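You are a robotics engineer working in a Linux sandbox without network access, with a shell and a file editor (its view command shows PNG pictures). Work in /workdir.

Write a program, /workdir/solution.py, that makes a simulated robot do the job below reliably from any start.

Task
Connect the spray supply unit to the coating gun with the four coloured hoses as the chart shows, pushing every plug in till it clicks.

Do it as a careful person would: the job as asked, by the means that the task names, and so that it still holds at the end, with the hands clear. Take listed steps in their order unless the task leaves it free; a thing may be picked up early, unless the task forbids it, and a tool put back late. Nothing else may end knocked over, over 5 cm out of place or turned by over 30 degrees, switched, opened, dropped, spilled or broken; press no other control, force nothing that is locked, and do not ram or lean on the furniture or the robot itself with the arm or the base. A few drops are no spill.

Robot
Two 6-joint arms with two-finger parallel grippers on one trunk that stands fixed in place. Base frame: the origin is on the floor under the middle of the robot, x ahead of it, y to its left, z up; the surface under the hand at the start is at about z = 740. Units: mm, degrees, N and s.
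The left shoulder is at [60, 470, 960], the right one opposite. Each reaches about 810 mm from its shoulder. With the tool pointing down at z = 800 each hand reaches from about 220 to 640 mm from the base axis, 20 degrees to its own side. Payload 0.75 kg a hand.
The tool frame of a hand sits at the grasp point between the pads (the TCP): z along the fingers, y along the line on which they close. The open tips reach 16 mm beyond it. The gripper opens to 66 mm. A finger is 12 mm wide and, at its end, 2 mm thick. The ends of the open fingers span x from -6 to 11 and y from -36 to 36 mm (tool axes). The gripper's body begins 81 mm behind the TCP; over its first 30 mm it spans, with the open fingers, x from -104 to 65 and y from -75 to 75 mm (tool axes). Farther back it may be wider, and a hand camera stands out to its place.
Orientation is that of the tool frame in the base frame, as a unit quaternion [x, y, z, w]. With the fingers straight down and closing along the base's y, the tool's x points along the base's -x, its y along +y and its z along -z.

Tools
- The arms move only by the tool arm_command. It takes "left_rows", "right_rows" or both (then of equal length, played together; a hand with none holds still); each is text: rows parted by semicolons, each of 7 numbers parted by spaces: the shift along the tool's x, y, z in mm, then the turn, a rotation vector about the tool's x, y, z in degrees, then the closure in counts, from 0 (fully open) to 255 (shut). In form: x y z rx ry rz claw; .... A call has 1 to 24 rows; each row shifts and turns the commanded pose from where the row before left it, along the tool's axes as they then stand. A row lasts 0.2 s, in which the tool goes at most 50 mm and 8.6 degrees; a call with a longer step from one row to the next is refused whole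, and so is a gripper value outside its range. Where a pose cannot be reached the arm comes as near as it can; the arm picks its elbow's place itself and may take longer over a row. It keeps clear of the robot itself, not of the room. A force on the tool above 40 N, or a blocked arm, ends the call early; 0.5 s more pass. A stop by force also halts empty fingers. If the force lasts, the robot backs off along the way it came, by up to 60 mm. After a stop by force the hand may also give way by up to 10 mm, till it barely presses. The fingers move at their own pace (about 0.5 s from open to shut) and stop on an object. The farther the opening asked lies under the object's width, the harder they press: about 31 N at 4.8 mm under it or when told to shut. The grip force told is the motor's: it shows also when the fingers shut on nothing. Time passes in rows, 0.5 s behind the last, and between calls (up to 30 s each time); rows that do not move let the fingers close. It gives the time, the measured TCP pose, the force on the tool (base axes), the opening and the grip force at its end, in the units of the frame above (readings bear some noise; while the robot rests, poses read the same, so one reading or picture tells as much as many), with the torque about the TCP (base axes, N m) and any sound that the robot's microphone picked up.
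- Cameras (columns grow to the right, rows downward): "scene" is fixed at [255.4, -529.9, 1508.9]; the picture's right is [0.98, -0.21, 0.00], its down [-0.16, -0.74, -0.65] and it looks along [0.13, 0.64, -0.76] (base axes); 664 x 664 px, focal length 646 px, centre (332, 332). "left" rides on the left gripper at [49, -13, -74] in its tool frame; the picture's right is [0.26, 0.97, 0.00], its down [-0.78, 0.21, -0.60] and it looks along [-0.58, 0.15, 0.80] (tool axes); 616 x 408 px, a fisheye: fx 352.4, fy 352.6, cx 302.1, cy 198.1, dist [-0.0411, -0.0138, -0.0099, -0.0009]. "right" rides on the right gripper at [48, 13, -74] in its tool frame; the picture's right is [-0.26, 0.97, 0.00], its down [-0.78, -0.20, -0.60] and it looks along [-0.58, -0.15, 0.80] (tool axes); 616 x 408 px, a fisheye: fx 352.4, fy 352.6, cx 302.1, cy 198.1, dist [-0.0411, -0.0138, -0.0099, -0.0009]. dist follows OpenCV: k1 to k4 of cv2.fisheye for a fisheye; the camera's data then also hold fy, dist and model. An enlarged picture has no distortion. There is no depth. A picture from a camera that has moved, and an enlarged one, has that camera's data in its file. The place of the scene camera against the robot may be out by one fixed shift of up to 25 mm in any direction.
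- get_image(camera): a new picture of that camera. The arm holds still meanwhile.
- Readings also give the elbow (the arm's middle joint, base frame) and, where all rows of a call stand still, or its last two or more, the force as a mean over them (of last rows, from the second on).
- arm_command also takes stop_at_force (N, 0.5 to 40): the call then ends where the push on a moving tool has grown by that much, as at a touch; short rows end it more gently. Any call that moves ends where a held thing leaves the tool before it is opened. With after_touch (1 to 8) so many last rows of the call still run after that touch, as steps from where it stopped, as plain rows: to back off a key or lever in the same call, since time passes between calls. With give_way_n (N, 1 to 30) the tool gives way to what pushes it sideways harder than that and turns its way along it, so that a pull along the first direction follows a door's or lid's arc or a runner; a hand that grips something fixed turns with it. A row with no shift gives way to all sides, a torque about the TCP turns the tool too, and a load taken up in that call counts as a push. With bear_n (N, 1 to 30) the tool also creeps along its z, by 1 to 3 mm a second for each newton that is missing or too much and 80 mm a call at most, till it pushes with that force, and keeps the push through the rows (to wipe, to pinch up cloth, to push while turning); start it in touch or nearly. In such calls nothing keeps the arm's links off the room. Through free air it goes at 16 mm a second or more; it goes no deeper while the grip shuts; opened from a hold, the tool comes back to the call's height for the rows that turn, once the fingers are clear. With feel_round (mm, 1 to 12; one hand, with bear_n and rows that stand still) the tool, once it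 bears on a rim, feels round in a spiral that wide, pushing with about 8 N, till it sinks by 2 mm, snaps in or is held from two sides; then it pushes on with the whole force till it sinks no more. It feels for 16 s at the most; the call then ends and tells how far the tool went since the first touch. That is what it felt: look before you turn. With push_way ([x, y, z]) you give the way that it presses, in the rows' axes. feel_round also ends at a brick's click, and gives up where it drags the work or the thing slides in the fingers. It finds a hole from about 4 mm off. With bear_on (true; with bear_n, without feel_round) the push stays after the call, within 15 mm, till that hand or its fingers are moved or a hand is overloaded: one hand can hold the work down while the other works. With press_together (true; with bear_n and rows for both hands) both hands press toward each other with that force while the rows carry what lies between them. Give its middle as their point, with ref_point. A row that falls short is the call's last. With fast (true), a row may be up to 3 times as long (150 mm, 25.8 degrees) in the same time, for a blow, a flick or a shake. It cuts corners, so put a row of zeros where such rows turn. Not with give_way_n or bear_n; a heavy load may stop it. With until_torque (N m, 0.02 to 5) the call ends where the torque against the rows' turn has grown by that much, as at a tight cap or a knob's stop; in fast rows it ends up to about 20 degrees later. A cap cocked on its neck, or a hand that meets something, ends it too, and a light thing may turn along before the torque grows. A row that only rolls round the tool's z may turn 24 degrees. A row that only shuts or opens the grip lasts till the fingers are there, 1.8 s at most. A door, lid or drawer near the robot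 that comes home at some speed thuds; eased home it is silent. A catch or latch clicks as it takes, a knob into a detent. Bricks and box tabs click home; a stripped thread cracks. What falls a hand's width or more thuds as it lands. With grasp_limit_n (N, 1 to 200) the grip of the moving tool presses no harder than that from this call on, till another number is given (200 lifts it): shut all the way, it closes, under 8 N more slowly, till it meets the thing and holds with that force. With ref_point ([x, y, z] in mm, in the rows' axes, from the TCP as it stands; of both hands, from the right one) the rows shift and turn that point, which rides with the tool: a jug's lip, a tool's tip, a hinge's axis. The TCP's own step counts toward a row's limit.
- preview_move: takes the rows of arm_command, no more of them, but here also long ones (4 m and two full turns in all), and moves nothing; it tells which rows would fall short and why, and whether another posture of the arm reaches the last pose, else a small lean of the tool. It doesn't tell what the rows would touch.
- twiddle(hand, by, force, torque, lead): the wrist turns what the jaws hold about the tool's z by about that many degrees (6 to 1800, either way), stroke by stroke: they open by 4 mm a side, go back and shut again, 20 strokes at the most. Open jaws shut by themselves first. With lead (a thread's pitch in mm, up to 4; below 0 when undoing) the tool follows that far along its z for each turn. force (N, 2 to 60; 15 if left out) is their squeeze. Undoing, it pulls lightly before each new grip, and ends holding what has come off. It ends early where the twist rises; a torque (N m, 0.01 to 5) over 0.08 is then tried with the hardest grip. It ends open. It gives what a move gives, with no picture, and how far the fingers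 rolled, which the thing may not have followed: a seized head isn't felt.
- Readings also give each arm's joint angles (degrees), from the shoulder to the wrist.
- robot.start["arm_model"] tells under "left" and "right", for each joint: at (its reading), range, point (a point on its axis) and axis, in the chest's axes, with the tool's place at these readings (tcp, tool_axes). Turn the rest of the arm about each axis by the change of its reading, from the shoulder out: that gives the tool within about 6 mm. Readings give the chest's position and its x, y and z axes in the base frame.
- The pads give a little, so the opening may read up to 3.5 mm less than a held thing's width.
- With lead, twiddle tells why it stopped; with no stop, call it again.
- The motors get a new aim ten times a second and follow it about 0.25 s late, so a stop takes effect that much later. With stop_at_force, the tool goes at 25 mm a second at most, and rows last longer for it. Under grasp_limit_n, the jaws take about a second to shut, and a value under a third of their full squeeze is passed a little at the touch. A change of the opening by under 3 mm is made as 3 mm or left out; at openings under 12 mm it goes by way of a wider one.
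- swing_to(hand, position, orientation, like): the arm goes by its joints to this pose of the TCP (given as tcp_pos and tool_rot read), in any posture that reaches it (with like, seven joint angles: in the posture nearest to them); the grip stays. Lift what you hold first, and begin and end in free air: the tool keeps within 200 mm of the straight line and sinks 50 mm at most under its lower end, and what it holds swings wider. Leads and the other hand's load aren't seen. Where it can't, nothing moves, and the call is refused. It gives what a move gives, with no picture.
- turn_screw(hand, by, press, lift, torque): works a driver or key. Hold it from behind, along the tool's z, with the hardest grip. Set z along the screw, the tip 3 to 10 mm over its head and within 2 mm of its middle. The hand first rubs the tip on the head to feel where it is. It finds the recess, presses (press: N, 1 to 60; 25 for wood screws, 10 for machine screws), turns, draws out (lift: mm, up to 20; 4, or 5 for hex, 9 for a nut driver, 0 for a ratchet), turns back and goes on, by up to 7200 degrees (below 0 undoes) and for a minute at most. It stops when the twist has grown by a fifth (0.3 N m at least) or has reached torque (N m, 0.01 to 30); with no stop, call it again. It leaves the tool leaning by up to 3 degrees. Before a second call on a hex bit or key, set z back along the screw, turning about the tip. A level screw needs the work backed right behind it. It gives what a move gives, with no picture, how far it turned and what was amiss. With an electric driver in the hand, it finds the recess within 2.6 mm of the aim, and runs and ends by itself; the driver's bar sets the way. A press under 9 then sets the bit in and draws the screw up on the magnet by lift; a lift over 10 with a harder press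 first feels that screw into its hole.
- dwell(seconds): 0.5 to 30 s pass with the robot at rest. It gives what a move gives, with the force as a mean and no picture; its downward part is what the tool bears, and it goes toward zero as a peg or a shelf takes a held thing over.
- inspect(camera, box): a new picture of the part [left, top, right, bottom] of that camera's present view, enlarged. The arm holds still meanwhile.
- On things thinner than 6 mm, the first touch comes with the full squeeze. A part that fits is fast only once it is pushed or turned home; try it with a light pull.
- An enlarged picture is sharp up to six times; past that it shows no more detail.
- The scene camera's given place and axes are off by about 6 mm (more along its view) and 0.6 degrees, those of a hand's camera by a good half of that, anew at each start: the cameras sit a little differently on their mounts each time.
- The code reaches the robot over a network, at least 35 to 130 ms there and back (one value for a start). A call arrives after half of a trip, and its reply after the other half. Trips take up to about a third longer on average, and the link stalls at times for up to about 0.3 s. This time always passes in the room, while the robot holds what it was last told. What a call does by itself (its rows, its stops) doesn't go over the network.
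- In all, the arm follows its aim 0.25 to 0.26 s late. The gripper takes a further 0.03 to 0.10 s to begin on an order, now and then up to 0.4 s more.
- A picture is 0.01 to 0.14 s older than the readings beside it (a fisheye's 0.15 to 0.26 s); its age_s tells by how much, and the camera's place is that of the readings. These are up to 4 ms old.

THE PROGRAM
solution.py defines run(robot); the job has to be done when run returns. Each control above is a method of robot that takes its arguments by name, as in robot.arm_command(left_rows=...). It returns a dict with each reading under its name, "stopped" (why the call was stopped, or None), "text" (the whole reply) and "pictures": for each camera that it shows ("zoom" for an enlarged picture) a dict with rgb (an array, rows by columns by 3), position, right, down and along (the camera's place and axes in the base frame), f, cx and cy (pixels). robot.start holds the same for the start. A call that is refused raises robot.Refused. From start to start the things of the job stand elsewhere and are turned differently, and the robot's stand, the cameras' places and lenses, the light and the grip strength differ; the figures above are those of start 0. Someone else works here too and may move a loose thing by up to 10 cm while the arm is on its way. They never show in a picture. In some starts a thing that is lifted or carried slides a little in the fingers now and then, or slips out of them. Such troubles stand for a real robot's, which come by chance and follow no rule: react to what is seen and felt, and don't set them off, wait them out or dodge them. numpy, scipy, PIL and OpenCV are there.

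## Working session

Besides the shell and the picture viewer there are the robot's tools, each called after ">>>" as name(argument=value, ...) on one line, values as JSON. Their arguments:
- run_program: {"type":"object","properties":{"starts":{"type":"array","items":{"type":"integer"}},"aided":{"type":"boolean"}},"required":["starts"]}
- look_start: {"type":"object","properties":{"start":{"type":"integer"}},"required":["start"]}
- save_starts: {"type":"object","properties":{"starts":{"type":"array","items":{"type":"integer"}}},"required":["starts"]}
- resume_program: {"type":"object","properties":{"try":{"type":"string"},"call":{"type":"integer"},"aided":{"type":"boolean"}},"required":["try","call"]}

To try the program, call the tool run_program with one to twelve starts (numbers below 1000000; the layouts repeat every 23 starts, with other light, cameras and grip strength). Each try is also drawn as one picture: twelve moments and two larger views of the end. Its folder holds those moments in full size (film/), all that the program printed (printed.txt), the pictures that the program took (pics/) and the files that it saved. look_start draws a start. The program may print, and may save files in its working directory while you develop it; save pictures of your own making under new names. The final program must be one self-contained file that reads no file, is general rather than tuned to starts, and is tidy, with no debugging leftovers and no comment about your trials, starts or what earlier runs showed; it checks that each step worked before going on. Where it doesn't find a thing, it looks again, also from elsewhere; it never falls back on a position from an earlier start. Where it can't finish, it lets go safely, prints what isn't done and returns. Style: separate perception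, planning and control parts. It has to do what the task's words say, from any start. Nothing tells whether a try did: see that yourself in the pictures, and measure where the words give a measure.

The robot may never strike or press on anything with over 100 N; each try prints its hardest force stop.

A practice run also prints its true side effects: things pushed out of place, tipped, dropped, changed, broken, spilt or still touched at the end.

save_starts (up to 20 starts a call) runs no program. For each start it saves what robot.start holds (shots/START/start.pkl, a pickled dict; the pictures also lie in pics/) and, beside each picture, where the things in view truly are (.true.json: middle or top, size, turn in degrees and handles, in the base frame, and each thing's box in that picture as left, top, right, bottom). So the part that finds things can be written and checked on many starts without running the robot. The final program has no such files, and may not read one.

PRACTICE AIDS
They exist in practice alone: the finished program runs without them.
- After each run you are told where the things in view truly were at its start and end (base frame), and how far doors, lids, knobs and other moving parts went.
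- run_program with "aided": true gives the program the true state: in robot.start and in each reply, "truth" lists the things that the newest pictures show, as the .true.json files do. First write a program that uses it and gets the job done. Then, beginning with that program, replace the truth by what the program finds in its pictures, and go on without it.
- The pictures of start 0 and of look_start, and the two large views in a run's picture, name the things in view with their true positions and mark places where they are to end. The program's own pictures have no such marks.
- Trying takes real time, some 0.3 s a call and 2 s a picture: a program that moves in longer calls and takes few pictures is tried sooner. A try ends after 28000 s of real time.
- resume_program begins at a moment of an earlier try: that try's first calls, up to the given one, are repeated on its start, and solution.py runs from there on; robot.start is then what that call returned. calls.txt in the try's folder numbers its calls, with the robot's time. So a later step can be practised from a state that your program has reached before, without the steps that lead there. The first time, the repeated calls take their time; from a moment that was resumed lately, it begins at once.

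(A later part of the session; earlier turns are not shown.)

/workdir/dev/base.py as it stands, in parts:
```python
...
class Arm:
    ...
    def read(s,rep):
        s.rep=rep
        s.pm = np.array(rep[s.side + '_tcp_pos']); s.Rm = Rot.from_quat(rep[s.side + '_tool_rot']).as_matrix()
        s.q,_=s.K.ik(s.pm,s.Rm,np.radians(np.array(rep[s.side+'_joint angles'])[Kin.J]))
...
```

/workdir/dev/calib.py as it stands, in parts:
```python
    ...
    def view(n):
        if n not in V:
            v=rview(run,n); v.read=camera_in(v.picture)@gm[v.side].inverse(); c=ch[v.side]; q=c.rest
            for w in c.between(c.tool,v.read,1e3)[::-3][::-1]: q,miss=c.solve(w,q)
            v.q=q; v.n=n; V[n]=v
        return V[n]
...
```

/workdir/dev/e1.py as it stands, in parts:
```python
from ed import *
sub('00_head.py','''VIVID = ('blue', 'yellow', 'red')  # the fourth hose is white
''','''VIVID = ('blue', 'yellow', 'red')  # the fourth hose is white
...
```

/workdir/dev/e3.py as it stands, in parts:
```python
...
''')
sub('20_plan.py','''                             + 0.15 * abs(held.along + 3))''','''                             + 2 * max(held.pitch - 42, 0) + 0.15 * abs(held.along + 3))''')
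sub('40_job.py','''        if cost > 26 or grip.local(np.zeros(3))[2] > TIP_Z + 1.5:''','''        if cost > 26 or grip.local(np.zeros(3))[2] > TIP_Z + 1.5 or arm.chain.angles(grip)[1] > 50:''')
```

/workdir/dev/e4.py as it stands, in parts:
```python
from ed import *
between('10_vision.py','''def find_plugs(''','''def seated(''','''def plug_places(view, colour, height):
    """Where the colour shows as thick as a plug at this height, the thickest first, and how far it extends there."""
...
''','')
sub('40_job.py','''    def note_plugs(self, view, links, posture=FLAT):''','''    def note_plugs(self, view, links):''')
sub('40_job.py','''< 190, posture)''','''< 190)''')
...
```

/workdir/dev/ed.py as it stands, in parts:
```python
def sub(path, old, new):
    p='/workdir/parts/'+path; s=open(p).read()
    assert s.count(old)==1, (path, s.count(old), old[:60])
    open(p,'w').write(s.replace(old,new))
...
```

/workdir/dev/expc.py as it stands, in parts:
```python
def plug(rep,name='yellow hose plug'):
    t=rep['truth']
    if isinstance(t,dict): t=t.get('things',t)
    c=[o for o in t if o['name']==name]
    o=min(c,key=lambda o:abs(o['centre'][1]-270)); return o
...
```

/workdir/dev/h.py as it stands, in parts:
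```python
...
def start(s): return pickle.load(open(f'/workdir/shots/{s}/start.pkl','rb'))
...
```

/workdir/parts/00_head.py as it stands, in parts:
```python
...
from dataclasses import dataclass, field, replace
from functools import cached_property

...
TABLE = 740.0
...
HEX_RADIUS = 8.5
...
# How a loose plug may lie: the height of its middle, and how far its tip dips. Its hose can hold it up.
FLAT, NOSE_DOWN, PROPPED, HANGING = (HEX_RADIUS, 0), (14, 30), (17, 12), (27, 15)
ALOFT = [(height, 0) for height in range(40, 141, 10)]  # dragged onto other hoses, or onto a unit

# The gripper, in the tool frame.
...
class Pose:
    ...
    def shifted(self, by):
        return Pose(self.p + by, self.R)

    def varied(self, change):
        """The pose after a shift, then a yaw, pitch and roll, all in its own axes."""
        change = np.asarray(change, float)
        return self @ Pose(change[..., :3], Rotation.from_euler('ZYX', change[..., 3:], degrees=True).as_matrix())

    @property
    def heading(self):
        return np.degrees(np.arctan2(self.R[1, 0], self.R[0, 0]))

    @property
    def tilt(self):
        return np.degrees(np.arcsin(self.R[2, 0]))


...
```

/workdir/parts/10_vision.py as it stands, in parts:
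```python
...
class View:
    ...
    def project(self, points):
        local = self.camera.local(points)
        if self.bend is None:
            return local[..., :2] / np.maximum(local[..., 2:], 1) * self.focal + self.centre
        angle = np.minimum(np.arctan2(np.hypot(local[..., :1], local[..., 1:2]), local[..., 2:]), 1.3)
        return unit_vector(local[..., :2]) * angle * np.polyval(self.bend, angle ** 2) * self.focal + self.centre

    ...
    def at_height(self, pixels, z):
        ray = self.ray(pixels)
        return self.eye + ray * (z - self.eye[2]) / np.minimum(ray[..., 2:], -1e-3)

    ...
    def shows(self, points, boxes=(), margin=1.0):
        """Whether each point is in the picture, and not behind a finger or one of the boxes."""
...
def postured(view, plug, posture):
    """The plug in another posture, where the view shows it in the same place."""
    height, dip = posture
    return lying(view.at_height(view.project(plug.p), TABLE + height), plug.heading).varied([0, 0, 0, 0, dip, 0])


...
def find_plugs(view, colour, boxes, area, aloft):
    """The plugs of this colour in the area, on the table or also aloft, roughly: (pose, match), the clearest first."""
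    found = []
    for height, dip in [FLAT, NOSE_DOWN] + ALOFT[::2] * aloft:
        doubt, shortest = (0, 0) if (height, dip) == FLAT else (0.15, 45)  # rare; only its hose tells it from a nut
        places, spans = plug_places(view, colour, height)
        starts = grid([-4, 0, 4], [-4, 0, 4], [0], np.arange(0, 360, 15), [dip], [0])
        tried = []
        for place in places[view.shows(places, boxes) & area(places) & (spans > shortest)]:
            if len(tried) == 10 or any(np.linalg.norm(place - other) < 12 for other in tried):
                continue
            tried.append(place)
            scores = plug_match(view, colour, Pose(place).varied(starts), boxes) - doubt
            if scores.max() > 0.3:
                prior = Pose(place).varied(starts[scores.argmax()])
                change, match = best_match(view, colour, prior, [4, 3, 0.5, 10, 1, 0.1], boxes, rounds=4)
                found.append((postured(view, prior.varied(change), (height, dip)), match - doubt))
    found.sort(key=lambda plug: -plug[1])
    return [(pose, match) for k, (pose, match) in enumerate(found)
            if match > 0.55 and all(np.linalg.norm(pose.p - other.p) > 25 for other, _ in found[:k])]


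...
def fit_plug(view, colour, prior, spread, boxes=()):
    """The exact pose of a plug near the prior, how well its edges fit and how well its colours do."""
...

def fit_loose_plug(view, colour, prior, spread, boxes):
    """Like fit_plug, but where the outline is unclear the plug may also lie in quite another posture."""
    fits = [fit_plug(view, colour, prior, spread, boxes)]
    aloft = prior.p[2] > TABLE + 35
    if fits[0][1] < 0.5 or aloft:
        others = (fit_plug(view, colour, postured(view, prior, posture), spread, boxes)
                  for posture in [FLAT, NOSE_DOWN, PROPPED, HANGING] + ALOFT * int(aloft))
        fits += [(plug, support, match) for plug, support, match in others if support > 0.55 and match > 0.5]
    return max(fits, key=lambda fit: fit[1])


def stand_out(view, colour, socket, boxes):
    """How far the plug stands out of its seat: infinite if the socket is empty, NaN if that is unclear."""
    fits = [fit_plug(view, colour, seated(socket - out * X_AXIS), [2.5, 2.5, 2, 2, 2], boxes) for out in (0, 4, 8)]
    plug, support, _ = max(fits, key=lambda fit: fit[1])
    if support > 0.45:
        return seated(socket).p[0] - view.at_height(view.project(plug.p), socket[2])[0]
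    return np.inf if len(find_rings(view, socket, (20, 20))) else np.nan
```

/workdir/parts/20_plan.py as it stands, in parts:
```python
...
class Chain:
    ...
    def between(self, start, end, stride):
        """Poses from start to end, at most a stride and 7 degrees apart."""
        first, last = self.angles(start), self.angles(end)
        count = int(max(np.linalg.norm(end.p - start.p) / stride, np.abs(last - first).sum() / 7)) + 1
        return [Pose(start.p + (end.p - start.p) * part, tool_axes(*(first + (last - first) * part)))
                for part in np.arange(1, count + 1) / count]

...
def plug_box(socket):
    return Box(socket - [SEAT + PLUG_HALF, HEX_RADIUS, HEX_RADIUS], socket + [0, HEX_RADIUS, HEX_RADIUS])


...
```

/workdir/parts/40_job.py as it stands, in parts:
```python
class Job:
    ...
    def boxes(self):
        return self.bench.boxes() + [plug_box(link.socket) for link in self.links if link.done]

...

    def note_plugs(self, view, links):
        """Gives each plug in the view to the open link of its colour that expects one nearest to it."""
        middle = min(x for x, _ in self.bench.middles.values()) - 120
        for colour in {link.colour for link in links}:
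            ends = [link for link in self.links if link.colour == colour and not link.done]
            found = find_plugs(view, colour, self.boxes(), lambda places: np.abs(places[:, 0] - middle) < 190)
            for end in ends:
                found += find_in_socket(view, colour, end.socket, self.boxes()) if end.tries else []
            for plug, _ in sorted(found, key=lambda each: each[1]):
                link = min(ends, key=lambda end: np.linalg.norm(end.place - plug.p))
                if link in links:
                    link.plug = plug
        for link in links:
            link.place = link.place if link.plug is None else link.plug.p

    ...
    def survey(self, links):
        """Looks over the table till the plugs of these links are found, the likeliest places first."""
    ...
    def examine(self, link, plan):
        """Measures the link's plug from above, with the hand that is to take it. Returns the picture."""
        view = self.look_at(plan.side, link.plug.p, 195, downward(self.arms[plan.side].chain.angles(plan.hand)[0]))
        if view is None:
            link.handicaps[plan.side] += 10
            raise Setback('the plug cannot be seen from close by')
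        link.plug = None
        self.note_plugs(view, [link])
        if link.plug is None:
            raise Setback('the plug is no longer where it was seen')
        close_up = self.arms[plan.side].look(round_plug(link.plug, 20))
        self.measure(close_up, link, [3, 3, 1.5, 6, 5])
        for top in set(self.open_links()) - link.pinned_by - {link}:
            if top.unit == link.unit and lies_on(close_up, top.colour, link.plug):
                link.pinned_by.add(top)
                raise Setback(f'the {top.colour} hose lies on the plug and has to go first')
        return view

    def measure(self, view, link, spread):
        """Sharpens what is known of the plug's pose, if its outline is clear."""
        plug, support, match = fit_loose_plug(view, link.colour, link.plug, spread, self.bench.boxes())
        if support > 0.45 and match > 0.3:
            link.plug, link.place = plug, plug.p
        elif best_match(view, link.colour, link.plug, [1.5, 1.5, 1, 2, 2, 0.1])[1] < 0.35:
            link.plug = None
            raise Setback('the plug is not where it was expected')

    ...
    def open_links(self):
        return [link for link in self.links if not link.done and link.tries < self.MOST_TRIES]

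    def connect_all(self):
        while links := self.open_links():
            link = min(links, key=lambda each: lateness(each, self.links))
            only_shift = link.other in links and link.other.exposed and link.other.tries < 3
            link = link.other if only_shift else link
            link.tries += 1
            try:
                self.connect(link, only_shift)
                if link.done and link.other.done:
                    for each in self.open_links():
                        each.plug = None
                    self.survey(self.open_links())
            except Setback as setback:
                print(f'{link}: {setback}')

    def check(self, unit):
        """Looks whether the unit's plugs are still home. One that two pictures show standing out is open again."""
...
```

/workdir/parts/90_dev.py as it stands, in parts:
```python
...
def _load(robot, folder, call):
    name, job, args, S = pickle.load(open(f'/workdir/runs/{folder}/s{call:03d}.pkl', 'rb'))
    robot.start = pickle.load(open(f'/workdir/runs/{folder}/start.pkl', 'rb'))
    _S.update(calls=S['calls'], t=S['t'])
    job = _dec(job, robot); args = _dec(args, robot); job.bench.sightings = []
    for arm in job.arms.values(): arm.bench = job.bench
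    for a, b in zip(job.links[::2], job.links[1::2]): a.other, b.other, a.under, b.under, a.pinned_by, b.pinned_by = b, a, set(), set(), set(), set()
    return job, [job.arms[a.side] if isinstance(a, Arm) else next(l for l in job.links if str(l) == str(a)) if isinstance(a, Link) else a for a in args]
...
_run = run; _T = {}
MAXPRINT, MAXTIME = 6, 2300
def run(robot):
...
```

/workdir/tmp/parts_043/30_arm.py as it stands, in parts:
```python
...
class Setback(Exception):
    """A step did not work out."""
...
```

```bash
cd /workdir/dev && python - <<'EOF'
from ed import *
sub('00_head.py', """FLAT, NOSE_DOWN, PROPPED, HANGING = (HEX_RADIUS, 0), (14, 30), (17, 12), (27, 15)
ALOFT = [(height, 0) for height in range(40, 141, 10)]  # dragged onto other hoses, or onto a unit
""", """FLAT, NOSE_DOWN, PROPPED, HANGING = ON_TABLE = [(HEX_RADIUS, 0), (14, 30), (17, 12), (27, 15)]
ALOFT = list(itertools.product(range(40, 141, 10), (0, -20, 20)))  # dragged onto other hoses, or onto a unit
""")
sub('10_vision.py', "[FLAT, NOSE_DOWN] + ALOFT[::2] * aloft:", "[FLAT, NOSE_DOWN] + (ALOFT[::6] if aloft else []):")
between('10_vision.py', 'def fit_loose_plug(', 'def stand_out(', '''def fit_loose_plug(view, colour, prior, spread, boxes, aloft):
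    """Like fit_plug, but the plug may lie in quite another posture if it is aloft or its outline is unclear."""
    fits = [fit_plug(view, colour, prior, spread, boxes)]
    if aloft or fits[0][1] < 0.5:
        others = (fit_plug(view, colour, postured(view, prior, posture), spread, boxes)
                  for posture in ON_TABLE + (ALOFT if aloft else []))
        fits += [(plug, support, match) for plug, support, match in others if support > 0.55 and match > 0.5]
    return max(fits, key=lambda fit: fit[1])


''')
sub('00_head.py', "FLAT, NOSE_DOWN, PROPPED, HANGING = ON_TABLE = [(HEX_RADIUS, 0), (14, 30), (17, 12), (27, 15)]",
 "FLAT, NOSE_DOWN = (HEX_RADIUS, 0), (14, 30)\nON_TABLE = [FLAT, NOSE_DOWN, (17, 12), (27, 15)]")
sub('20_plan.py', '''    @property
    def exposed(self):''', '''    @property
    def aloft(self):
        return self.plug is not None and self.plug.p[2] > TABLE + 35 and not self.in_socket

    @property
    def exposed(self):''')
between('40_job.py', '    def note_plugs(', '            for end in ends:', '''    def may_lie_at(self, view, colour, places):
        """Which of these places lie over the working area, and do not show the colour's plug that is home."""
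        middle = min(x for x, _ in self.bench.middles.values()) - 120
        home = [plug_box(link.socket) for link in self.links if link.colour == colour and link.done]
        return (np.abs(places[:, 0] - middle) < 190) & view.shows(view.at_height(view.project(places), TABLE), home)

    def note_plugs(self, view, links):
        """Gives each plug in the view to the open link of its colour that expects one nearest to it."""
        for colour in {link.colour for link in links}:
            ends = [link for link in self.links if link.colour == colour and not link.done]
            found = find_plugs(view, colour, self.boxes(), partial(self.may_lie_at, view, colour),
                               any(end.lost for end in ends))
''')
sub('00_head.py', "from functools import cached_property", "from functools import cached_property, partial")
sub('40_job.py', "fit_loose_plug(view, link.colour, link.plug, spread, self.bench.boxes())", "fit_loose_plug(view, link.colour, link.plug, spread, self.bench.boxes(), link.aloft)")
sub('40_job.py', """        if link.plug is None:
            raise Setback('the plug was not found')""", """        if link.plug is None:
            link.lost = True
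            raise Setback('the plug was not found')""")
sub('40_job.py', """        while links := self.open_links():
            link = min(""", """        while links := self.open_links():
            self.survey([link for link in links if link.other.done and not link.tries])
            link = min(""")
EOF
cat > ../parts/95_exp.py <<'EOF'
def experiment(robot):
    for folder, call in (('043_start1054', 291), ('044_start1054', 269)):
        t = float(re.search(r'^\s*(\S+) #%d ' % call, open(f'/workdir/runs/{folder}/log.txt').read(), re.M).group(1))
        if abs(robot.start['t'] - t) < 1.0: break
    job, args = _load(robot, folder, call)
    for l in job.links: l.lost = not l.done and l.colour == 'blue'
    job.connect_all()
    for unit in ('supply', 'gun'): job.check(unit)
EOF
cd .. && dev/mk.sh; awk 'length>120{print FILENAME": "FNR}' parts/[0-8]*.py; sed -n '/def connect_all/,/def check/p' parts/40_job.py; ls runs/043_start1054/s*.pkl runs/044_start1054/s*.pkl | tr '\n' ' '; grep -n "^ *\(269\|291\)\b" runs/04[34]_start1054/calls.txt | cut -c1-150
```

```text
2088 solution.py
    def connect_all(self):
        while links := self.open_links():
            self.survey([link for link in links if link.other.done and not link.tries])
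            link = min(links, key=lambda each: lateness(each, self.links))
            only_shift = link.other in links and link.other.exposed and link.other.tries < 3
            link = link.other if only_shift else link
            link.tries += 1
            try:
                self.connect(link, only_shift)
                if link.done and link.other.done:
                    for each in self.open_links():
                        each.plug = None
                    self.survey(self.open_links())
            except Setback as setback:
                print(f'{link}: {setback}')

    def check(self, unit):
runs/043_start1054/s051.pkl runs/043_start1054/s070.pkl runs/043_start1054/s092.pkl runs/043_start1054/s099.pkl runs/043_start1054/s119.pkl runs/043_start1054/s133.pkl runs/043_start1054/s150.pkl runs/043_start1054/s158.pkl runs/043_start1054/s175.pkl runs/043_start1054/s183.pkl runs/043_start1054/s201.pkl runs/043_start1054/s207.pkl runs/043_start1054/s227.pkl runs/043_start1054/s235.pkl runs/043_start1054/s252.pkl runs/043_start1054/s291.pkl runs/043_start1054/s325.pkl runs/043_start1054/s359.pkl runs/043_start1054/s393.pkl runs/043_start1054/s427.pkl runs/043_start1054/s461.pkl runs/043_start1054/s495.pkl runs/043_start1054/start.pkl runs/044_start1054/s051.pkl runs/044_start1054/s070.pkl runs/044_start1054/s092.pkl runs/044_start1054/s099.pkl runs/044_start1054/s119.pkl runs/044_start1054/s136.pkl runs/044_start1054/s153.pkl runs/044_start1054/s162.pkl runs/044_start1054/s179.pkl runs/044_start1054/s187.pkl runs/044_start1054/s204.pkl runs/044_start1054/s210.pkl runs/044_start1054/s230.pkl runs/044_start1054/s269.pkl runs/044_start1054/s303.pkl runs/044_start1054/s337.pkl runs/044_start1054/s371.pkl runs/044_start1054/s405.pkl runs/044_start1054/s439.pkl runs/044_start1054/s473.pkl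 runs/044_start1054/start.pkl runs/043_start1054/calls.txt:269:269 432.9 s get_image
runs/043_start1054/calls.txt:291:291 465.1 s get_image
runs/044_start1054/calls.txt:269:269 443.3 s get_image
runs/044_start1054/calls.txt:291:291 481.5 s arm_command
```

```bash
cd /workdir/dev && python - <<'EOF'
from ed import *
sub('40_job.py', "if link.other.done and not link.tries])", "if link.other.done and not link.lost])")
EOF
cd .. && dev/mk.sh
```

```text
2088 solution.py
```

>>> resume_program(try="044_start1054", call=269)

```text
start 1054: the program ran to its end; ended at 552 s after 81 calls; force stops 6, the hardest at 40 N; side effects: none; picture: runs/045_start1054/film.png
truly, at the start (base frame, mm): blue spray hose middle [382.0, 134.0, 748.0]; blue hose plug middle [336.0, 383.0, 748.0], turned 23.0 degrees; blue hose plug middle [371.0, -120.0, 748.0], turned 177.0 degrees; yellow spray hose middle [246.0, 128.0, 744.0]; yellow hose plug middle [236.0, 385.0, 747.0], turned 2.0 degrees; yellow hose plug middle [256.0, -128.0, 747.0], turned -178.0 degrees; red spray hose middle [417.0, -20.0, 745.0]; red hose plug middle [435.0, 229.0, 748.0], turned -19.0 degrees; red hose plug middle [452.0, -272.0, 748.0], turned -170.0 degrees; white spray hose middle [344.0, 105.0, 744.0]; white hose plug middle [398.0, 356.0, 747.0], turned -12.0 degrees; white hose plug middle [297.0, -147.0, 747.0], turned 169.0 degrees; hose chart middle [711.0, -34.0, 885.0], turned -92.0 degrees
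truly, at the end (base frame, mm): blue spray hose middle [337.0, 97.0, 766.0]; blue hose plug middle [444.0, 263.0, 790.0], turned -88.0 degrees; blue hose plug middle [443.0, -72.0, 790.0], turned -92.0 degrees; yellow spray hose middle [331.0, 109.0, 774.0]; yellow hose plug middle [443.0, 218.0, 790.0], turned -91.0 degrees; yellow hose plug middle [443.0, 18.0, 790.0], turned -86.0 degrees; red spray hose middle [335.0, 46.0, 766.0]; red hose plug middle [444.0, 172.0, 789.0], turned -90.0 degrees; red hose plug middle [444.0, -119.0, 790.0], turned -91.0 degrees; white spray hose middle [315.0, 59.0, 766.0]; white hose plug middle [444.0, 126.0, 790.0], turned -91.0 degrees; white hose plug middle [443.0, -27.0, 790.0], turned -89.0 degrees; basket top plate middle [352.0, -500.0, 752.0], turned -90.0 degrees; brass basket nut middle [462.0, -530.0, 746.0], turned 90.0 degrees; brass basket nut middle [462.0, -475.0, 746.0], turned 90.0 degrees; brass basket nut middle [462.0, -420.0, 746.0], turned 90.0 degrees
real 237 s from 01:30:58, sim 549 s, 350 calls {'arm_command': array([ 43. , 151.2]), 'get_image': array([ 7. , 14.8]), 'inspect': array([20. , 37.6]), 'preview_move': array([5. , 5.4]), 'swing_to': array([6. , 7.5])}
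```

>>> resume_program(try="043_start1054", call=291)

```text
start 1054: the program ran to its end; ended at 574 s after 58 calls; force stops 7, the hardest at 40 N; side effects: none; picture: runs/046_start1054/film.png
truly, at the start (base frame, mm): blue spray hose middle [382.0, 134.0, 748.0]; blue hose plug middle [336.0, 383.0, 748.0], turned 23.0 degrees; blue hose plug middle [371.0, -120.0, 748.0], turned 177.0 degrees; yellow spray hose middle [246.0, 128.0, 744.0]; yellow hose plug middle [236.0, 385.0, 747.0], turned 2.0 degrees; yellow hose plug middle [256.0, -128.0, 747.0], turned -178.0 degrees; red spray hose middle [417.0, -20.0, 745.0]; red hose plug middle [435.0, 229.0, 748.0], turned -19.0 degrees; red hose plug middle [452.0, -272.0, 748.0], turned -170.0 degrees; white spray hose middle [344.0, 105.0, 744.0]; white hose plug middle [398.0, 356.0, 747.0], turned -12.0 degrees; white hose plug middle [297.0, -147.0, 747.0], turned 169.0 degrees; hose chart middle [711.0, -34.0, 885.0], turned -92.0 degrees
truly, at the end (base frame, mm): blue spray hose middle [342.0, 86.0, 772.0]; blue hose plug middle [443.0, 264.0, 791.0], turned -87.0 degrees; blue hose plug middle [444.0, -72.0, 790.0], turned -91.0 degrees; yellow spray hose middle [334.0, 84.0, 772.0]; yellow hose plug middle [443.0, 218.0, 789.0], turned -92.0 degrees; yellow hose plug middle [444.0, 18.0, 790.0], turned -88.0 degrees; red spray hose middle [332.0, 21.0, 766.0]; red hose plug middle [443.0, 171.0, 790.0], turned -93.0 degrees; red hose plug middle [444.0, -119.0, 790.0], turned -88.0 degrees; white spray hose middle [317.0, 66.0, 765.0]; white hose plug middle [444.0, 126.0, 790.0], turned -91.0 degrees; white hose plug middle [444.0, -27.0, 790.0], turned -90.0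 degrees; basket top plate middle [352.0, -500.0, 752.0], turned -90.0 degrees; brass basket nut middle [462.0, -530.0, 746.0], turned 90.0 degrees; brass basket nut middle [462.0, -475.0, 746.0], turned 90.0 degrees; brass basket nut middle [462.0, -420.0, 746.0], turned 90.0 degrees
real 218 s from 01:48:57, sim 570 s, 349 calls {'arm_command': array([ 30., 110.]), 'get_image': array([11. , 21.9]), 'preview_move': array([ 2. , 12.4]), 'inspect': array([13. , 28.5]), 'swing_to': array([2. , 2.1])}
```

```bash
cd /workdir && rm parts/95_exp.py && sed -i 's/^MAXPRINT, MAXTIME = 6, 2300/MAXPRINT, MAXTIME = 12, 2600/' parts/90_dev.py && dev/mk.sh && cp -r parts tmp/parts_047
```

```text
2080 solution.py
```

>>> run_program(starts=[1100,1085,1081,1082,1083,1084,1086,1087,1088,1089,1090,1091])

```text
start 1100: the program ran to its end; ended at 636 s after 381 calls; force stops 8, the hardest at 40 N; side effects: none; picture: runs/047_start1100/film.png
truly, at the start (base frame, mm): blue spray hose middle [382.0, 134.0, 748.0]; blue hose plug middle [336.0, 383.0, 748.0], turned 23.0 degrees; blue hose plug middle [371.0, -120.0, 748.0], turned 177.0 degrees; yellow spray hose middle [246.0, 128.0, 744.0]; yellow hose plug middle [236.0, 385.0, 747.0], turned 2.0 degrees; yellow hose plug middle [256.0, -128.0, 747.0], turned -178.0 degrees; red spray hose middle [417.0, -20.0, 745.0]; red hose plug middle [435.0, 229.0, 748.0], turned -19.0 degrees; red hose plug middle [452.0, -272.0, 748.0], turned -170.0 degrees; white spray hose middle [344.0, 105.0, 744.0]; white hose plug middle [398.0, 356.0, 747.0], turned -12.0 degrees; white hose plug middle [297.0, -147.0, 747.0], turned 169.0 degrees
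truly, at the end (base frame, mm): blue spray hose middle [345.0, 107.0, 775.0]; blue hose plug middle [443.0, 264.0, 791.0], turned -88.0 degrees; blue hose plug middle [443.0, -71.0, 789.0], turned -95.0 degrees; yellow spray hose middle [328.0, 81.0, 773.0]; yellow hose plug middle [443.0, 217.0, 790.0], turned -88.0 degrees; yellow hose plug middle [444.0, 19.0, 790.0], turned -88.0 degrees; red spray hose middle [336.0, 19.0, 767.0]; red hose plug middle [443.0, 172.0, 789.0], turned -178.0 degrees; red hose plug middle [444.0, -119.0, 790.0], turned -89.0 degrees; white spray hose middle [315.0, 56.0, 767.0]; white hose plug middle [444.0, 126.0, 790.0], turned -89.0 degrees; white hose plug middle [444.0, -27.0, 790.0], turned -91.0 degrees; basket top plate middle [352.0, -500.0, 752.0], turned -90.0 degrees; brass basket nut middle [462.0, -530.0, 746.0], turned 90.0 degrees; brass basket nut middle [462.0, -475.0, 746.0], turned 90.0 degrees; brass basket nut middle [462.0, -420.0, 746.0], turned 90.0 degrees
blue hose to socket 1 of the supply unit: the fingers are 0 mm apart, so they do not hold the plug
blue hose to socket 1 of the supply unit: the fingers are 0 mm apart, so they do not hold the plug
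blue hose to socket 1 of the supply unit: the fingers are 0 mm apart, so they do not hold the plug
real 1288 s from 01:54:25, sim 636 s, 381 calls {'arm_command': array([222. , 761.9]), 'get_image': array([ 53. , 150.4]), 'inspect': array([ 64. , 173.8]), 'preview_move': array([21. , 31.6]), 'swing_to': array([21. , 29.2])}

start 1085: the program ran to its end; ended at 508 s after 323 calls; force stops 7, the hardest at 40 N; side effects: none; picture: runs/047_start1085/film.png
truly, at the start (base frame, mm): blue spray hose middle [484.0, 142.0, 748.0]; blue hose plug middle [447.0, 396.0, 748.0], turned -164.0 degrees; blue hose plug middle [493.0, -114.0, 747.0], turned -2.0 degrees; yellow spray hose middle [301.0, 146.0, 744.0]; yellow hose plug middle [306.0, 402.0, 747.0], turned -1.0 degrees; yellow hose plug middle [296.0, -111.0, 747.0], turned 179.0 degrees; red spray hose middle [402.0, 58.0, 744.0]; red hose plug middle [413.0, 315.0, 747.0], turned -2.0 degrees; red hose plug middle [391.0, -198.0, 747.0], turned 178.0 degrees; white spray hose middle [450.0, 237.0, 744.0]; white hose plug middle [482.0, 492.0, 747.0], turned -7.0 degrees; white hose plug middle [432.0, -19.0, 747.0], turned -179.0 degrees
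truly, at the end (base frame, mm): blue spray hose middle [389.0, 194.0, 767.0]; blue hose plug middle [493.0, 363.0, 790.0], turned -72.0 degrees; blue hose plug middle [493.0, 28.0, 790.0], turned 87.0 degrees; yellow spray hose middle [376.0, 199.0, 767.0]; yellow hose plug middle [493.0, 319.0, 790.0], turned -93.0 degrees; yellow hose plug middle [494.0, 119.0, 790.0], turned -89.0 degrees; red spray hose middle [387.0, 153.0, 767.0]; red hose plug middle [494.0, 272.0, 790.0], turned -90.0 degrees; red hose plug middle [493.0, -17.0, 790.0], turned -95.0 degrees; white spray hose middle [367.0, 161.0, 767.0]; white hose plug middle [494.0, 73.0, 790.0], turned -90.0 degrees; basket top plate middle [402.0, -400.0, 752.0], turned -90.0 degrees; basket frame middle [492.0, -570.0, 788.0], turned -90.0 degrees; glass basket tube middle [422.0, -723.0, 787.0], turned -90.0 degrees; brass basket nut middle [512.0, -430.0, 746.0], turned 90.0 degrees; brass basket nut middle [512.0, -375.0, 746.0], turned 90.0 degrees
real 1093 s from 01:54:25, sim 508 s, 323 calls {'arm_command': array([188. , 650.9]), 'get_image': array([ 43. , 134.6]), 'inspect': array([ 56., 154.]), 'preview_move': array([16. , 17.7]), 'swing_to': array([20. , 26.9])}

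start 1081: the program ran to its end; ended at 506 s after 313 calls; force stops 10, the hardest at 40 N; side effects: none; picture: runs/047_start1081/film.png
truly, at the start (base frame, mm): blue spray hose middle [459.0, 17.0, 744.0]; blue hose plug middle [479.0, 273.0, 747.0], turned -5.0 degrees; blue hose plug middle [439.0, -240.0, 747.0], turned 176.0 degrees; yellow spray hose middle [299.0, 88.0, 744.0]; yellow hose plug middle [302.0, 345.0, 747.0], turned -1.0 degrees; yellow hose plug middle [296.0, -169.0, 747.0], turned 179.0 degrees; red spray hose middle [431.0, 92.0, 744.0]; red hose plug middle [444.0, 348.0, 747.0], turned 2.0 degrees; red hose plug middle [408.0, -164.0, 747.0], turned 177.0 degrees; white spray hose middle [401.0, 160.0, 746.0]; white hose plug middle [369.0, 415.0, 748.0], turned -178.0 degrees; white hose plug middle [468.0, -86.0, 748.0], turned 19.0 degrees
truly, at the end (base frame, mm): blue spray hose middle [390.0, 144.0, 764.0]; blue hose plug middle [494.0, 313.0, 790.0], turned -88.0 degrees; blue hose plug middle [493.0, -22.0, 790.0], turned -92.0 degrees; yellow spray hose middle [374.0, 145.0, 768.0]; yellow hose plug middle [493.0, 267.0, 790.0], turned -88.0 degrees; yellow hose plug middle [494.0, 69.0, 790.0], turned -89.0 degrees; red spray hose middle [386.0, 95.0, 766.0]; red hose plug middle [494.0, 222.0, 790.0], turned -90.0 degrees; red hose plug middle [494.0, -69.0, 790.0], turned -90.0 degrees; white spray hose middle [365.0, 94.0, 770.0]; white hose plug middle [494.0, 176.0, 790.0], turned 89.0 degrees; white hose plug middle [493.0, 23.0, 790.0], turned 90.0 degrees; basket top plate middle [402.0, -450.0, 752.0], turned -90.0 degrees; basket frame middle [492.0, -620.0, 788.0], turned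 -90.0 degrees; brass basket nut middle [512.0, -480.0, 746.0], turned 90.0 degrees; brass basket nut middle [512.0, -425.0, 746.0], turned 90.0 degrees
real 1038 s from 01:55:06, sim 506 s, 313 calls {'arm_command': array([179. , 589.6]), 'get_image': array([ 44. , 144.8]), 'inspect': array([ 55. , 152.6]), 'preview_move': array([16. , 17.7]), 'swing_to': array([19. , 25.8])}

start 1082: the program ran to its end; ended at 491 s after 319 calls; force stops 7, the hardest at 40 N; side effects: none; picture: runs/047_start1082/film.png
truly, at the start (base frame, mm): blue spray hose middle [452.0, -99.0, 744.0]; blue hose plug middle [433.0, 157.0, 747.0], turned 4.0 degrees; blue hose plug middle [471.0, -355.0, 747.0], turned -175.0 degrees; yellow spray hose middle [298.0, 50.0, 744.0]; yellow hose plug middle [294.0, 307.0, 747.0], turned 1.0 degrees; yellow hose plug middle [301.0, -206.0, 747.0], turned -179.0 degrees; red spray hose middle [469.0, 6.0, 744.0]; red hose plug middle [458.0, 262.0, 747.0], turned 2.0 degrees; red hose plug middle [481.0, -251.0, 747.0], turned -177.0 degrees; white spray hose middle [353.0, -9.0, 744.0]; white hose plug middle [343.0, 248.0, 747.0], turned 2.0 degrees; white hose plug middle [363.0, -265.0, 747.0], turned -178.0 degrees
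truly, at the end (base frame, mm): blue spray hose middle [389.0, 43.0, 771.0]; blue hose plug middle [493.0, 213.0, 790.0], turned -87.0 degrees; blue hose plug middle [494.0, -123.0, 790.0], turned -90.0 degrees; yellow spray hose middle [376.0, 40.0, 764.0]; yellow hose plug middle [494.0, 168.0, 790.0], turned -89.0 degrees; yellow hose plug middle [494.0, -31.0, 790.0], turned -87.0 degrees; red spray hose middle [383.0, -6.0, 766.0]; red hose plug middle [494.0, 122.0, 790.0], turned -90.0 degrees; red hose plug middle [494.0, -169.0, 790.0], turned -91.0 degrees; white spray hose middle [364.0, 7.0, 770.0]; white hose plug middle [494.0, 76.0, 790.0], turned -90.0 degrees; white hose plug middle [494.0, -77.0, 790.0], turned -90.0 degrees; basket top plate middle [402.0, -550.0, 752.0], turned -90.0 degrees; brass basket nut middle [512.0, -525.0, 746.0], turned 90.0 degrees; brass basket nut middle [512.0, -470.0, 746.0], turned 90.0 degrees; brass basket nut middle [512.0, -580.0, 746.0], turned 90.0 degrees
real 1017 s from 01:55:59, sim 491 s, 319 calls {'arm_command': array([182. , 567.1]), 'get_image': array([ 43., 136.]), 'inspect': array([ 56. , 146.8]), 'preview_move': array([18. , 20.3]), 'swing_to': array([20. , 22.8])}

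start 1083: the program ran to its end; ended at 476 s after 309 calls; force stops 6, the hardest at 40 N; side effects: none; picture: runs/047_start1083/film.png
truly, at the start (base frame, mm): blue spray hose middle [400.0, 44.0, 746.0]; blue hose plug middle [404.0, 300.0, 747.0], turned 0.0 degrees; blue hose plug middle [413.0, -213.0, 747.0], turned -172.0 degrees; yellow spray hose middle [253.0, 8.0, 744.0]; yellow hose plug middle [261.0, 265.0, 747.0], turned -2.0 degrees; yellow hose plug middle [246.0, -248.0, 747.0], turned 178.0 degrees; red spray hose middle [425.0, -63.0, 744.0]; red hose plug middle [375.0, 188.0, 747.0], turned 9.0 degrees; red hose plug middle [482.0, -314.0, 747.0], turned -164.0 degrees; white spray hose middle [288.0, 138.0, 744.0]; white hose plug middle [295.0, 395.0, 747.0], turned -1.0 degrees; white hose plug middle [282.0, -119.0, 747.0], turned 179.0 degrees; hose chart middle [679.0, 51.0, 885.0], turned -90.0 degrees
truly, at the end (base frame, mm): blue spray hose middle [341.0, 96.0, 770.0]; blue hose plug middle [444.0, 264.0, 790.0], turned 90.0 degrees; blue hose plug middle [444.0, -73.0, 790.0], turned 90.0 degrees; yellow spray hose middle [325.0, 88.0, 766.0]; yellow hose plug middle [443.0, 217.0, 790.0], turned -88.0 degrees; yellow hose plug middle [444.0, 19.0, 790.0], turned -89.0 degrees; red spray hose middle [332.0, 39.0, 766.0]; red hose plug middle [444.0, 172.0, 790.0], turned -90.0 degrees; red hose plug middle [444.0, -119.0, 790.0], turned -91.0 degrees; white spray hose middle [315.0, 56.0, 769.0]; white hose plug middle [444.0, 126.0, 790.0], turned -90.0 degrees; white hose plug middle [444.0, -27.0, 790.0], turned -90.0 degrees; basket top plate middle [352.0, -500.0, 752.0], turned -90.0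 degrees; brass basket nut middle [462.0, -530.0, 746.0], turned 90.0 degrees; brass basket nut middle [462.0, -475.0, 746.0], turned 90.0 degrees; brass basket nut middle [462.0, -420.0, 746.0], turned 90.0 degrees
real 1007 s from 01:55:03, sim 476 s, 309 calls {'arm_command': array([176. , 585.2]), 'get_image': array([ 42. , 131.9]), 'inspect': array([ 55., 146.]), 'preview_move': array([17. , 17.8]), 'swing_to': array([19. , 21.8])}

start 1084: the program ran to its end; ended at 458 s after 290 calls; force stops 3, the hardest at 40 N; side effects: none; picture: runs/047_start1084/film.png
truly, at the start (base frame, mm): blue spray hose middle [353.0, 1.0, 747.0]; blue hose plug middle [385.0, 255.0, 748.0], turned -7.0 degrees; blue hose plug middle [344.0, -256.0, 748.0], turned -177.0 degrees; yellow spray hose middle [351.0, 8.0, 746.0]; yellow hose plug middle [292.0, 257.0, 747.0], turned 10.0 degrees; yellow hose plug middle [425.0, -238.0, 748.0], turned -163.0 degrees; red spray hose middle [459.0, 102.0, 744.0]; red hose plug middle [407.0, 353.0, 747.0], turned 12.0 degrees; red hose plug middle [512.0, -149.0, 747.0], turned -168.0 degrees; white spray hose middle [358.0, 72.0, 746.0]; white hose plug middle [334.0, 328.0, 747.0], turned 6.0 degrees; white hose plug middle [361.0, -183.0, 748.0], turned 175.0 degrees; brass basket nut middle [512.0, -370.0, 746.0], turned 90.0 degrees
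truly, at the end (base frame, mm): blue spray hose middle [389.0, 143.0, 772.0]; blue hose plug middle [493.0, 313.0, 790.0], turned -87.0 degrees; blue hose plug middle [493.0, -23.0, 790.0], turned -92.0 degrees; yellow spray hose middle [374.0, 140.0, 766.0]; yellow hose plug middle [493.0, 267.0, 790.0], turned -87.0 degrees; yellow hose plug middle [494.0, 69.0, 790.0], turned -89.0 degrees; red spray hose middle [384.0, 96.0, 767.0]; red hose plug middle [494.0, 222.0, 790.0], turned -90.0 degrees; red hose plug middle [494.0, -69.0, 790.0], turned -90.0 degrees; white spray hose middle [365.0, 100.0, 765.0]; white hose plug middle [494.0, 176.0, 790.0], turned -91.0 degrees; white hose plug middle [494.0, 23.0, 789.0], turned -88.0 degrees; basket top plate middle [402.0, -450.0, 752.0], turned -90.0 degrees; basket frame middle [492.0, -620.0, 788.0], turned -90.0 degrees; brass basket nut middle [512.0, -480.0, 746.0], turned 90.0 degrees; brass basket nut middle [512.0, -425.0, 746.0], turned 90.0 degrees
real 1016 s from 01:55:55, sim 458 s, 290 calls {'arm_command': array([168. , 592.7]), 'get_image': array([ 38. , 125.8]), 'inspect': array([ 52. , 146.2]), 'preview_move': array([16. , 17.9]), 'swing_to': array([16. , 23.1])}

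start 1086: the program ran to its end; ended at 510 s after 327 calls; force stops 6, the hardest at 40 N; side effects: none; picture: runs/047_start1086/film.png
truly, at the start (base frame, mm): blue spray hose middle [334.0, 65.0, 744.0]; blue hose plug middle [355.0, 321.0, 747.0], turned -1.0 degrees; blue hose plug middle [289.0, -187.0, 747.0], turned 167.0 degrees; yellow spray hose middle [240.0, 134.0, 744.0]; yellow hose plug middle [244.0, 390.0, 747.0], turned -1.0 degrees; yellow hose plug middle [236.0, -123.0, 747.0], turned 179.0 degrees; red spray hose middle [410.0, 226.0, 747.0]; red hose plug middle [447.0, 479.0, 748.0], turned 1.0 degrees; red hose plug middle [338.0, -21.0, 748.0], turned 168.0 degrees; white spray hose middle [412.0, 143.0, 744.0]; white hose plug middle [399.0, 399.0, 747.0], turned 3.0 degrees; white hose plug middle [426.0, -114.0, 747.0], turned -177.0 degrees
truly, at the end (base frame, mm): blue spray hose middle [342.0, 198.0, 763.0]; blue hose plug middle [444.0, 364.0, 790.0], turned -90.0 degrees; blue hose plug middle [444.0, 27.0, 790.0], turned -90.0 degrees; yellow spray hose middle [318.0, 222.0, 765.0]; yellow hose plug middle [444.0, 318.0, 790.0], turned -90.0 degrees; yellow hose plug middle [444.0, 119.0, 789.0], turned -90.0 degrees; red spray hose middle [330.0, 134.0, 769.0]; red hose plug middle [443.0, -18.0, 790.0], turned -92.0 degrees; white spray hose middle [315.0, 154.0, 767.0]; white hose plug middle [444.0, 73.0, 789.0], turned -90.0 degrees; basket top plate middle [352.0, -400.0, 752.0], turned -90.0 degrees; basket frame middle [442.0, -570.0, 788.0], turned -90.0 degrees; glass basket tube middle [372.0, -723.0, 787.0], turned -90.0 degrees; brass basket nut middle [462.0, -430.0, 746.0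], turned 90.0 degrees; brass basket nut middle [462.0, -375.0, 746.0], turned 90.0 degrees; basket hanger rod middle [537.0, -400.0, 790.0], turned 90.0 degrees
real 1049 s from 01:54:59, sim 510 s, 327 calls {'arm_command': array([186. , 596.9]), 'get_image': array([ 46. , 136.9]), 'inspect': array([ 57. , 154.7]), 'preview_move': array([18. , 18.7]), 'swing_to': array([20. , 25.4])}

start 1087: the program ran to its end; ended at 473 s after 306 calls; force stops 8, the hardest at 40 N; side effects: none; picture: runs/047_start1087/film.png
truly, at the start (base frame, mm): blue spray hose middle [412.0, 41.0, 744.0]; blue hose plug middle [393.0, 297.0, 747.0], turned 4.0 degrees; blue hose plug middle [431.0, -215.0, 747.0], turned -176.0 degrees; yellow spray hose middle [228.0, 93.0, 744.0]; yellow hose plug middle [227.0, 350.0, 747.0], turned 0.0 degrees; yellow hose plug middle [229.0, -164.0, 747.0], turned -180.0 degrees; red spray hose middle [379.0, 172.0, 744.0]; red hose plug middle [373.0, 429.0, 747.0], turned 1.0 degrees; red hose plug middle [384.0, -85.0, 747.0], turned -179.0 degrees; white spray hose middle [270.0, 158.0, 744.0]; white hose plug middle [265.0, 415.0, 747.0], turned 1.0 degrees; white hose plug middle [275.0, -99.0, 747.0], turned -179.0 degrees; brass basket nut middle [462.0, -370.0, 746.0], turned 90.0 degrees
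truly, at the end (base frame, mm): blue spray hose middle [339.0, 143.0, 764.0]; blue hose plug middle [444.0, -23.0, 790.0], turned -91.0 degrees; yellow spray hose middle [326.0, 152.0, 769.0]; yellow hose plug middle [444.0, 268.0, 790.0], turned -91.0 degrees; yellow hose plug middle [444.0, 69.0, 790.0], turned -89.0 degrees; red spray hose middle [338.0, 99.0, 766.0]; red hose plug middle [443.0, 222.0, 790.0], turned -88.0 degrees; red hose plug middle [444.0, -68.0, 790.0], turned -93.0 degrees; white spray hose middle [316.0, 110.0, 766.0]; white hose plug middle [444.0, 176.0, 790.0], turned -90.0 degrees; white hose plug middle [444.0, 23.0, 790.0], turned -89.0 degrees; basket top plate middle [352.0, -450.0, 752.0], turned -90.0 degrees; basket frame middle [442.0, -620.0, 788.0], turned -90.0 degrees; brass basket nut middle [462.0, -480.0, 746.0], turned 90.0 degrees; brass basket nut middle [462.0, -425.0, 746.0], turned 90.0 degrees; basket hanger rod middle [537.0, -450.0, 790.0], turned 90.0 degrees
real 1006 s from 01:55:59, sim 473 s, 306 calls {'arm_command': array([173., 554.]), 'get_image': array([ 42. , 135.4]), 'inspect': array([ 55., 152.]), 'preview_move': array([18. , 19.9]), 'swing_to': array([18. , 20.1])}

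start 1088: the program ran to its end; ended at 517 s after 328 calls; force stops 6, the hardest at 40 N; side effects: none; picture: runs/047_start1088/film.png
truly, at the start (base frame, mm): blue spray hose middle [396.0, -4.0, 744.0]; blue hose plug middle [336.0, 246.0, 747.0], turned 13.0 degrees; blue hose plug middle [454.0, -254.0, 747.0], turned -168.0 degrees; yellow spray hose middle [246.0, 45.0, 744.0]; yellow hose plug middle [233.0, 301.0, 747.0], turned 3.0 degrees; yellow hose plug middle [258.0, -212.0, 747.0], turned -177.0 degrees; red spray hose middle [437.0, 102.0, 745.0]; red hose plug middle [429.0, 359.0, 747.0], turned 6.0 degrees; red hose plug middle [418.0, -153.0, 748.0], turned 171.0 degrees; white spray hose middle [304.0, 45.0, 744.0]; white hose plug middle [291.0, 301.0, 747.0], turned 3.0 degrees; white hose plug middle [316.0, -212.0, 747.0], turned -177.0 degrees
truly, at the end (base frame, mm): blue spray hose middle [343.0, 90.0, 763.0]; blue hose plug middle [443.0, 263.0, 790.0], turned -87.0 degrees; blue hose plug middle [444.0, -73.0, 790.0], turned -90.0 degrees; yellow spray hose middle [316.0, 102.0, 767.0]; yellow hose plug middle [443.0, 217.0, 790.0], turned -87.0 degrees; yellow hose plug middle [444.0, 19.0, 789.0], turned -87.0 degrees; red spray hose middle [345.0, 57.0, 768.0]; red hose plug middle [443.0, 173.0, 790.0], turned -93.0 degrees; red hose plug middle [444.0, -118.0, 790.0], turned -91.0 degrees; white spray hose middle [314.0, 59.0, 768.0]; white hose plug middle [444.0, -27.0, 790.0], turned -89.0 degrees; basket top plate middle [352.0, -500.0, 752.0], turned -90.0 degrees; brass basket nut middle [462.0, -475.0, 746.0], turned 90.0 degrees; brass basket nut middle [462.0, -530.0, 746.0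], turned 90.0 degrees; brass basket nut middle [462.0, -420.0, 746.0], turned 90.0 degrees; basket hanger rod middle [537.0, -500.0, 790.0], turned 90.0 degrees
real 1108 s from 01:55:03, sim 517 s, 328 calls {'arm_command': array([195. , 672.8]), 'get_image': array([ 43. , 136.6]), 'inspect': array([ 57. , 151.3]), 'preview_move': array([14. , 16.4]), 'swing_to': array([19. , 28.1])}

start 1089: the program ran to its end; ended at 534 s after 336 calls; force stops 6, the hardest at 40 N; side effects: none; picture: runs/047_start1089/film.png
truly, at the start (base frame, mm): blue spray hose middle [320.0, -45.0, 744.0]; blue hose plug middle [313.0, 211.0, 747.0], turned 4.0 degrees; blue hose plug middle [321.0, -302.0, 747.0], turned -179.0 degrees; yellow spray hose middle [294.0, 122.0, 744.0]; yellow hose plug middle [297.0, 379.0, 747.0], turned 0.0 degrees; yellow hose plug middle [297.0, -135.0, 747.0], turned -178.0 degrees; red spray hose middle [489.0, 28.0, 744.0]; red hose plug middle [474.0, 285.0, 747.0], turned 3.0 degrees; red hose plug middle [503.0, -228.0, 747.0], turned -177.0 degrees; white spray hose middle [357.0, 40.0, 744.0]; white hose plug middle [329.0, 292.0, 747.0], turned 1.0 degrees; white hose plug middle [446.0, -197.0, 747.0], turned -148.0 degrees; brass basket nut middle [512.0, -420.0, 746.0], turned 90.0 degrees
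truly, at the end (base frame, mm): blue spray hose middle [389.0, 92.0, 779.0]; blue hose plug middle [494.0, 264.0, 790.0], turned 91.0 degrees; blue hose plug middle [494.0, -72.0, 790.0], turned 88.0 degrees; yellow spray hose middle [369.0, 125.0, 765.0]; yellow hose plug middle [493.0, 219.0, 789.0], turned -93.0 degrees; yellow hose plug middle [493.0, 18.0, 790.0], turned -87.0 degrees; red spray hose middle [379.0, 33.0, 768.0]; red hose plug middle [494.0, 172.0, 790.0], turned -90.0 degrees; red hose plug middle [494.0, -119.0, 790.0], turned -90.0 degrees; white spray hose middle [364.0, 58.0, 771.0]; white hose plug middle [494.0, 126.0, 790.0], turned -91.0 degrees; white hose plug middle [494.0, -27.0, 790.0], turned -89.0 degrees; basket top plate middle [402.0, -500.0, 752.0], turned -90.0 degrees; brass basket nut middle [512.0, -475.0, 746.0], turned 90.0 degrees; brass basket nut middle [512.0, -530.0, 746.0], turned 90.0 degrees; brass basket nut middle [512.0, -420.0, 746.0], turned 90.0 degrees
real 1053 s from 01:55:59, sim 534 s, 336 calls {'arm_command': array([192. , 592.2]), 'get_image': array([ 44. , 140.2]), 'inspect': array([ 58. , 149.4]), 'preview_move': array([20. , 20.4]), 'swing_to': array([22. , 28.5])}

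start 1090: the program ran to its end; ended at 568 s after 349 calls; force stops 7, the hardest at 40 N; side effects: none; picture: runs/047_start1090/film.png
truly, at the start (base frame, mm): blue spray hose middle [410.0, 154.0, 744.0]; blue hose plug middle [402.0, 409.0, 747.0], turned -1.0 degrees; blue hose plug middle [442.0, -101.0, 747.0], turned -172.0 degrees; yellow spray hose middle [242.0, -1.0, 744.0]; yellow hose plug middle [236.0, 256.0, 747.0], turned 1.0 degrees; yellow hose plug middle [248.0, -257.0, 747.0], turned -179.0 degrees; red spray hose middle [384.0, 81.0, 744.0]; red hose plug middle [387.0, 338.0, 747.0], turned 0.0 degrees; red hose plug middle [366.0, -174.0, 747.0], turned 172.0 degrees; white spray hose middle [292.0, 96.0, 744.0]; white hose plug middle [308.0, 352.0, 747.0], turned -4.0 degrees; white hose plug middle [277.0, -161.0, 747.0], turned 176.0 degrees; brass basket nut middle [462.0, -420.0, 746.0], turned 90.0 degrees
truly, at the end (base frame, mm): blue spray hose middle [341.0, 101.0, 764.0]; blue hose plug middle [444.0, 264.0, 790.0], turned -89.0 degrees; blue hose plug middle [444.0, -73.0, 790.0], turned -91.0 degrees; yellow spray hose middle [325.0, 88.0, 769.0]; yellow hose plug middle [444.0, 218.0, 790.0], turned -90.0 degrees; yellow hose plug middle [444.0, 19.0, 790.0], turned -89.0 degrees; red spray hose middle [334.0, 44.0, 766.0]; red hose plug middle [444.0, 172.0, 790.0], turned -90.0 degrees; red hose plug middle [444.0, -119.0, 790.0], turned -91.0 degrees; white spray hose middle [315.0, 56.0, 766.0]; white hose plug middle [444.0, 126.0, 790.0], turned -90.0 degrees; white hose plug middle [444.0, -27.0, 790.0], turned -90.0 degrees; basket top plate middle [352.0, -500.0, 752.0],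 turned -90.0 degrees; brass basket nut middle [462.0, -475.0, 746.0], turned 90.0 degrees; brass basket nut middle [462.0, -530.0, 746.0], turned 90.0 degrees; brass basket nut middle [462.0, -420.0, 746.0], turned 90.0 degrees
blue hose to socket 3 of the gun unit: the right arm was stopped: stopped in row 2 (right hand): the held thing left the tool; the commanded pose is now the measured one
blue hose to socket 3 of the gun unit: the plug lies badly in the fingers
real 1136 s from 01:54:25, sim 568 s, 349 calls {'arm_command': array([206., 679.]), 'get_image': array([ 43. , 127.6]), 'inspect': array([ 59. , 160.3]), 'preview_move': array([20. , 22.9]), 'swing_to': array([21. , 27.8])}

start 1091: the program ran to its end; ended at 450 s after 305 calls; force stops 8, the hardest at 40 N; side effects: none; picture: runs/047_start1091/film.png
truly, at the start (base frame, mm): blue spray hose middle [413.0, 298.0, 745.0]; blue hose plug middle [355.0, 548.0, 747.0], turned 10.0 degrees; blue hose plug middle [484.0, 51.0, 747.0], turned -162.0 degrees; yellow spray hose middle [304.0, 84.0, 744.0]; yellow hose plug middle [288.0, 340.0, 747.0], turned 4.0 degrees; yellow hose plug middle [321.0, -172.0, 747.0], turned -175.0 degrees; red spray hose middle [404.0, 154.0, 744.0]; red hose plug middle [470.0, 402.0, 747.0], turned -15.0 degrees; red hose plug middle [377.0, -100.0, 747.0], turned -175.0 degrees; white spray hose middle [319.0, 267.0, 744.0]; white hose plug middle [289.0, 522.0, 747.0], turned 7.0 degrees; white hose plug middle [341.0, 11.0, 747.0], turned -178.0 degrees; basket frame middle [492.0, -520.0, 788.0], turned -90.0 degrees; basket top plate middle [402.0, -350.0, 752.0], turned -90.0 degrees; glass basket tube middle [422.0, -673.0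, 787.0], turned -90.0 degrees; basket hanger rod middle [587.0, -350.0, 790.0], turned 90.0 degrees
truly, at the end (base frame, mm): blue spray hose middle [387.0, 246.0, 767.0]; blue hose plug middle [494.0, 414.0, 790.0], turned -89.0 degrees; blue hose plug middle [493.0, 78.0, 789.0], turned -91.0 degrees; yellow spray hose middle [377.0, 249.0, 771.0]; yellow hose plug middle [494.0, 368.0, 790.0], turned -90.0 degrees; yellow hose plug middle [493.0, 168.0, 789.0], turned -87.0 degrees; red spray hose middle [387.0, 196.0, 764.0]; red hose plug middle [493.0, 322.0, 790.0], turned -89.0 degrees; red hose plug middle [493.0, 31.0, 789.0], turned -92.0 degrees; white spray hose middle [366.0, 209.0, 766.0]; white hose plug middle [494.0, 276.0, 790.0], turned -90.0 degrees; white hose plug middle [494.0, 123.0, 790.0], turned -90.0 degrees; basket frame middle [492.0, -520.0, 788.0], turned -90.0 degrees; basket top plate middle [402.0, -350.0, 752.0], turned -90.0 degrees; glass basket tube middle [482.0, -673.0, 787.0], turned -90.0 degrees; brass basket nut middle [512.0, -380.0, 746.0], turned 90.0 degrees
real 1014 s from 01:54:25, sim 450 s, 305 calls {'arm_command': array([168. , 564.5]), 'get_image': array([ 45. , 138.2]), 'inspect': array([ 56. , 155.1]), 'preview_move': array([18. , 21.4]), 'swing_to': array([18. , 27.2])}
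```

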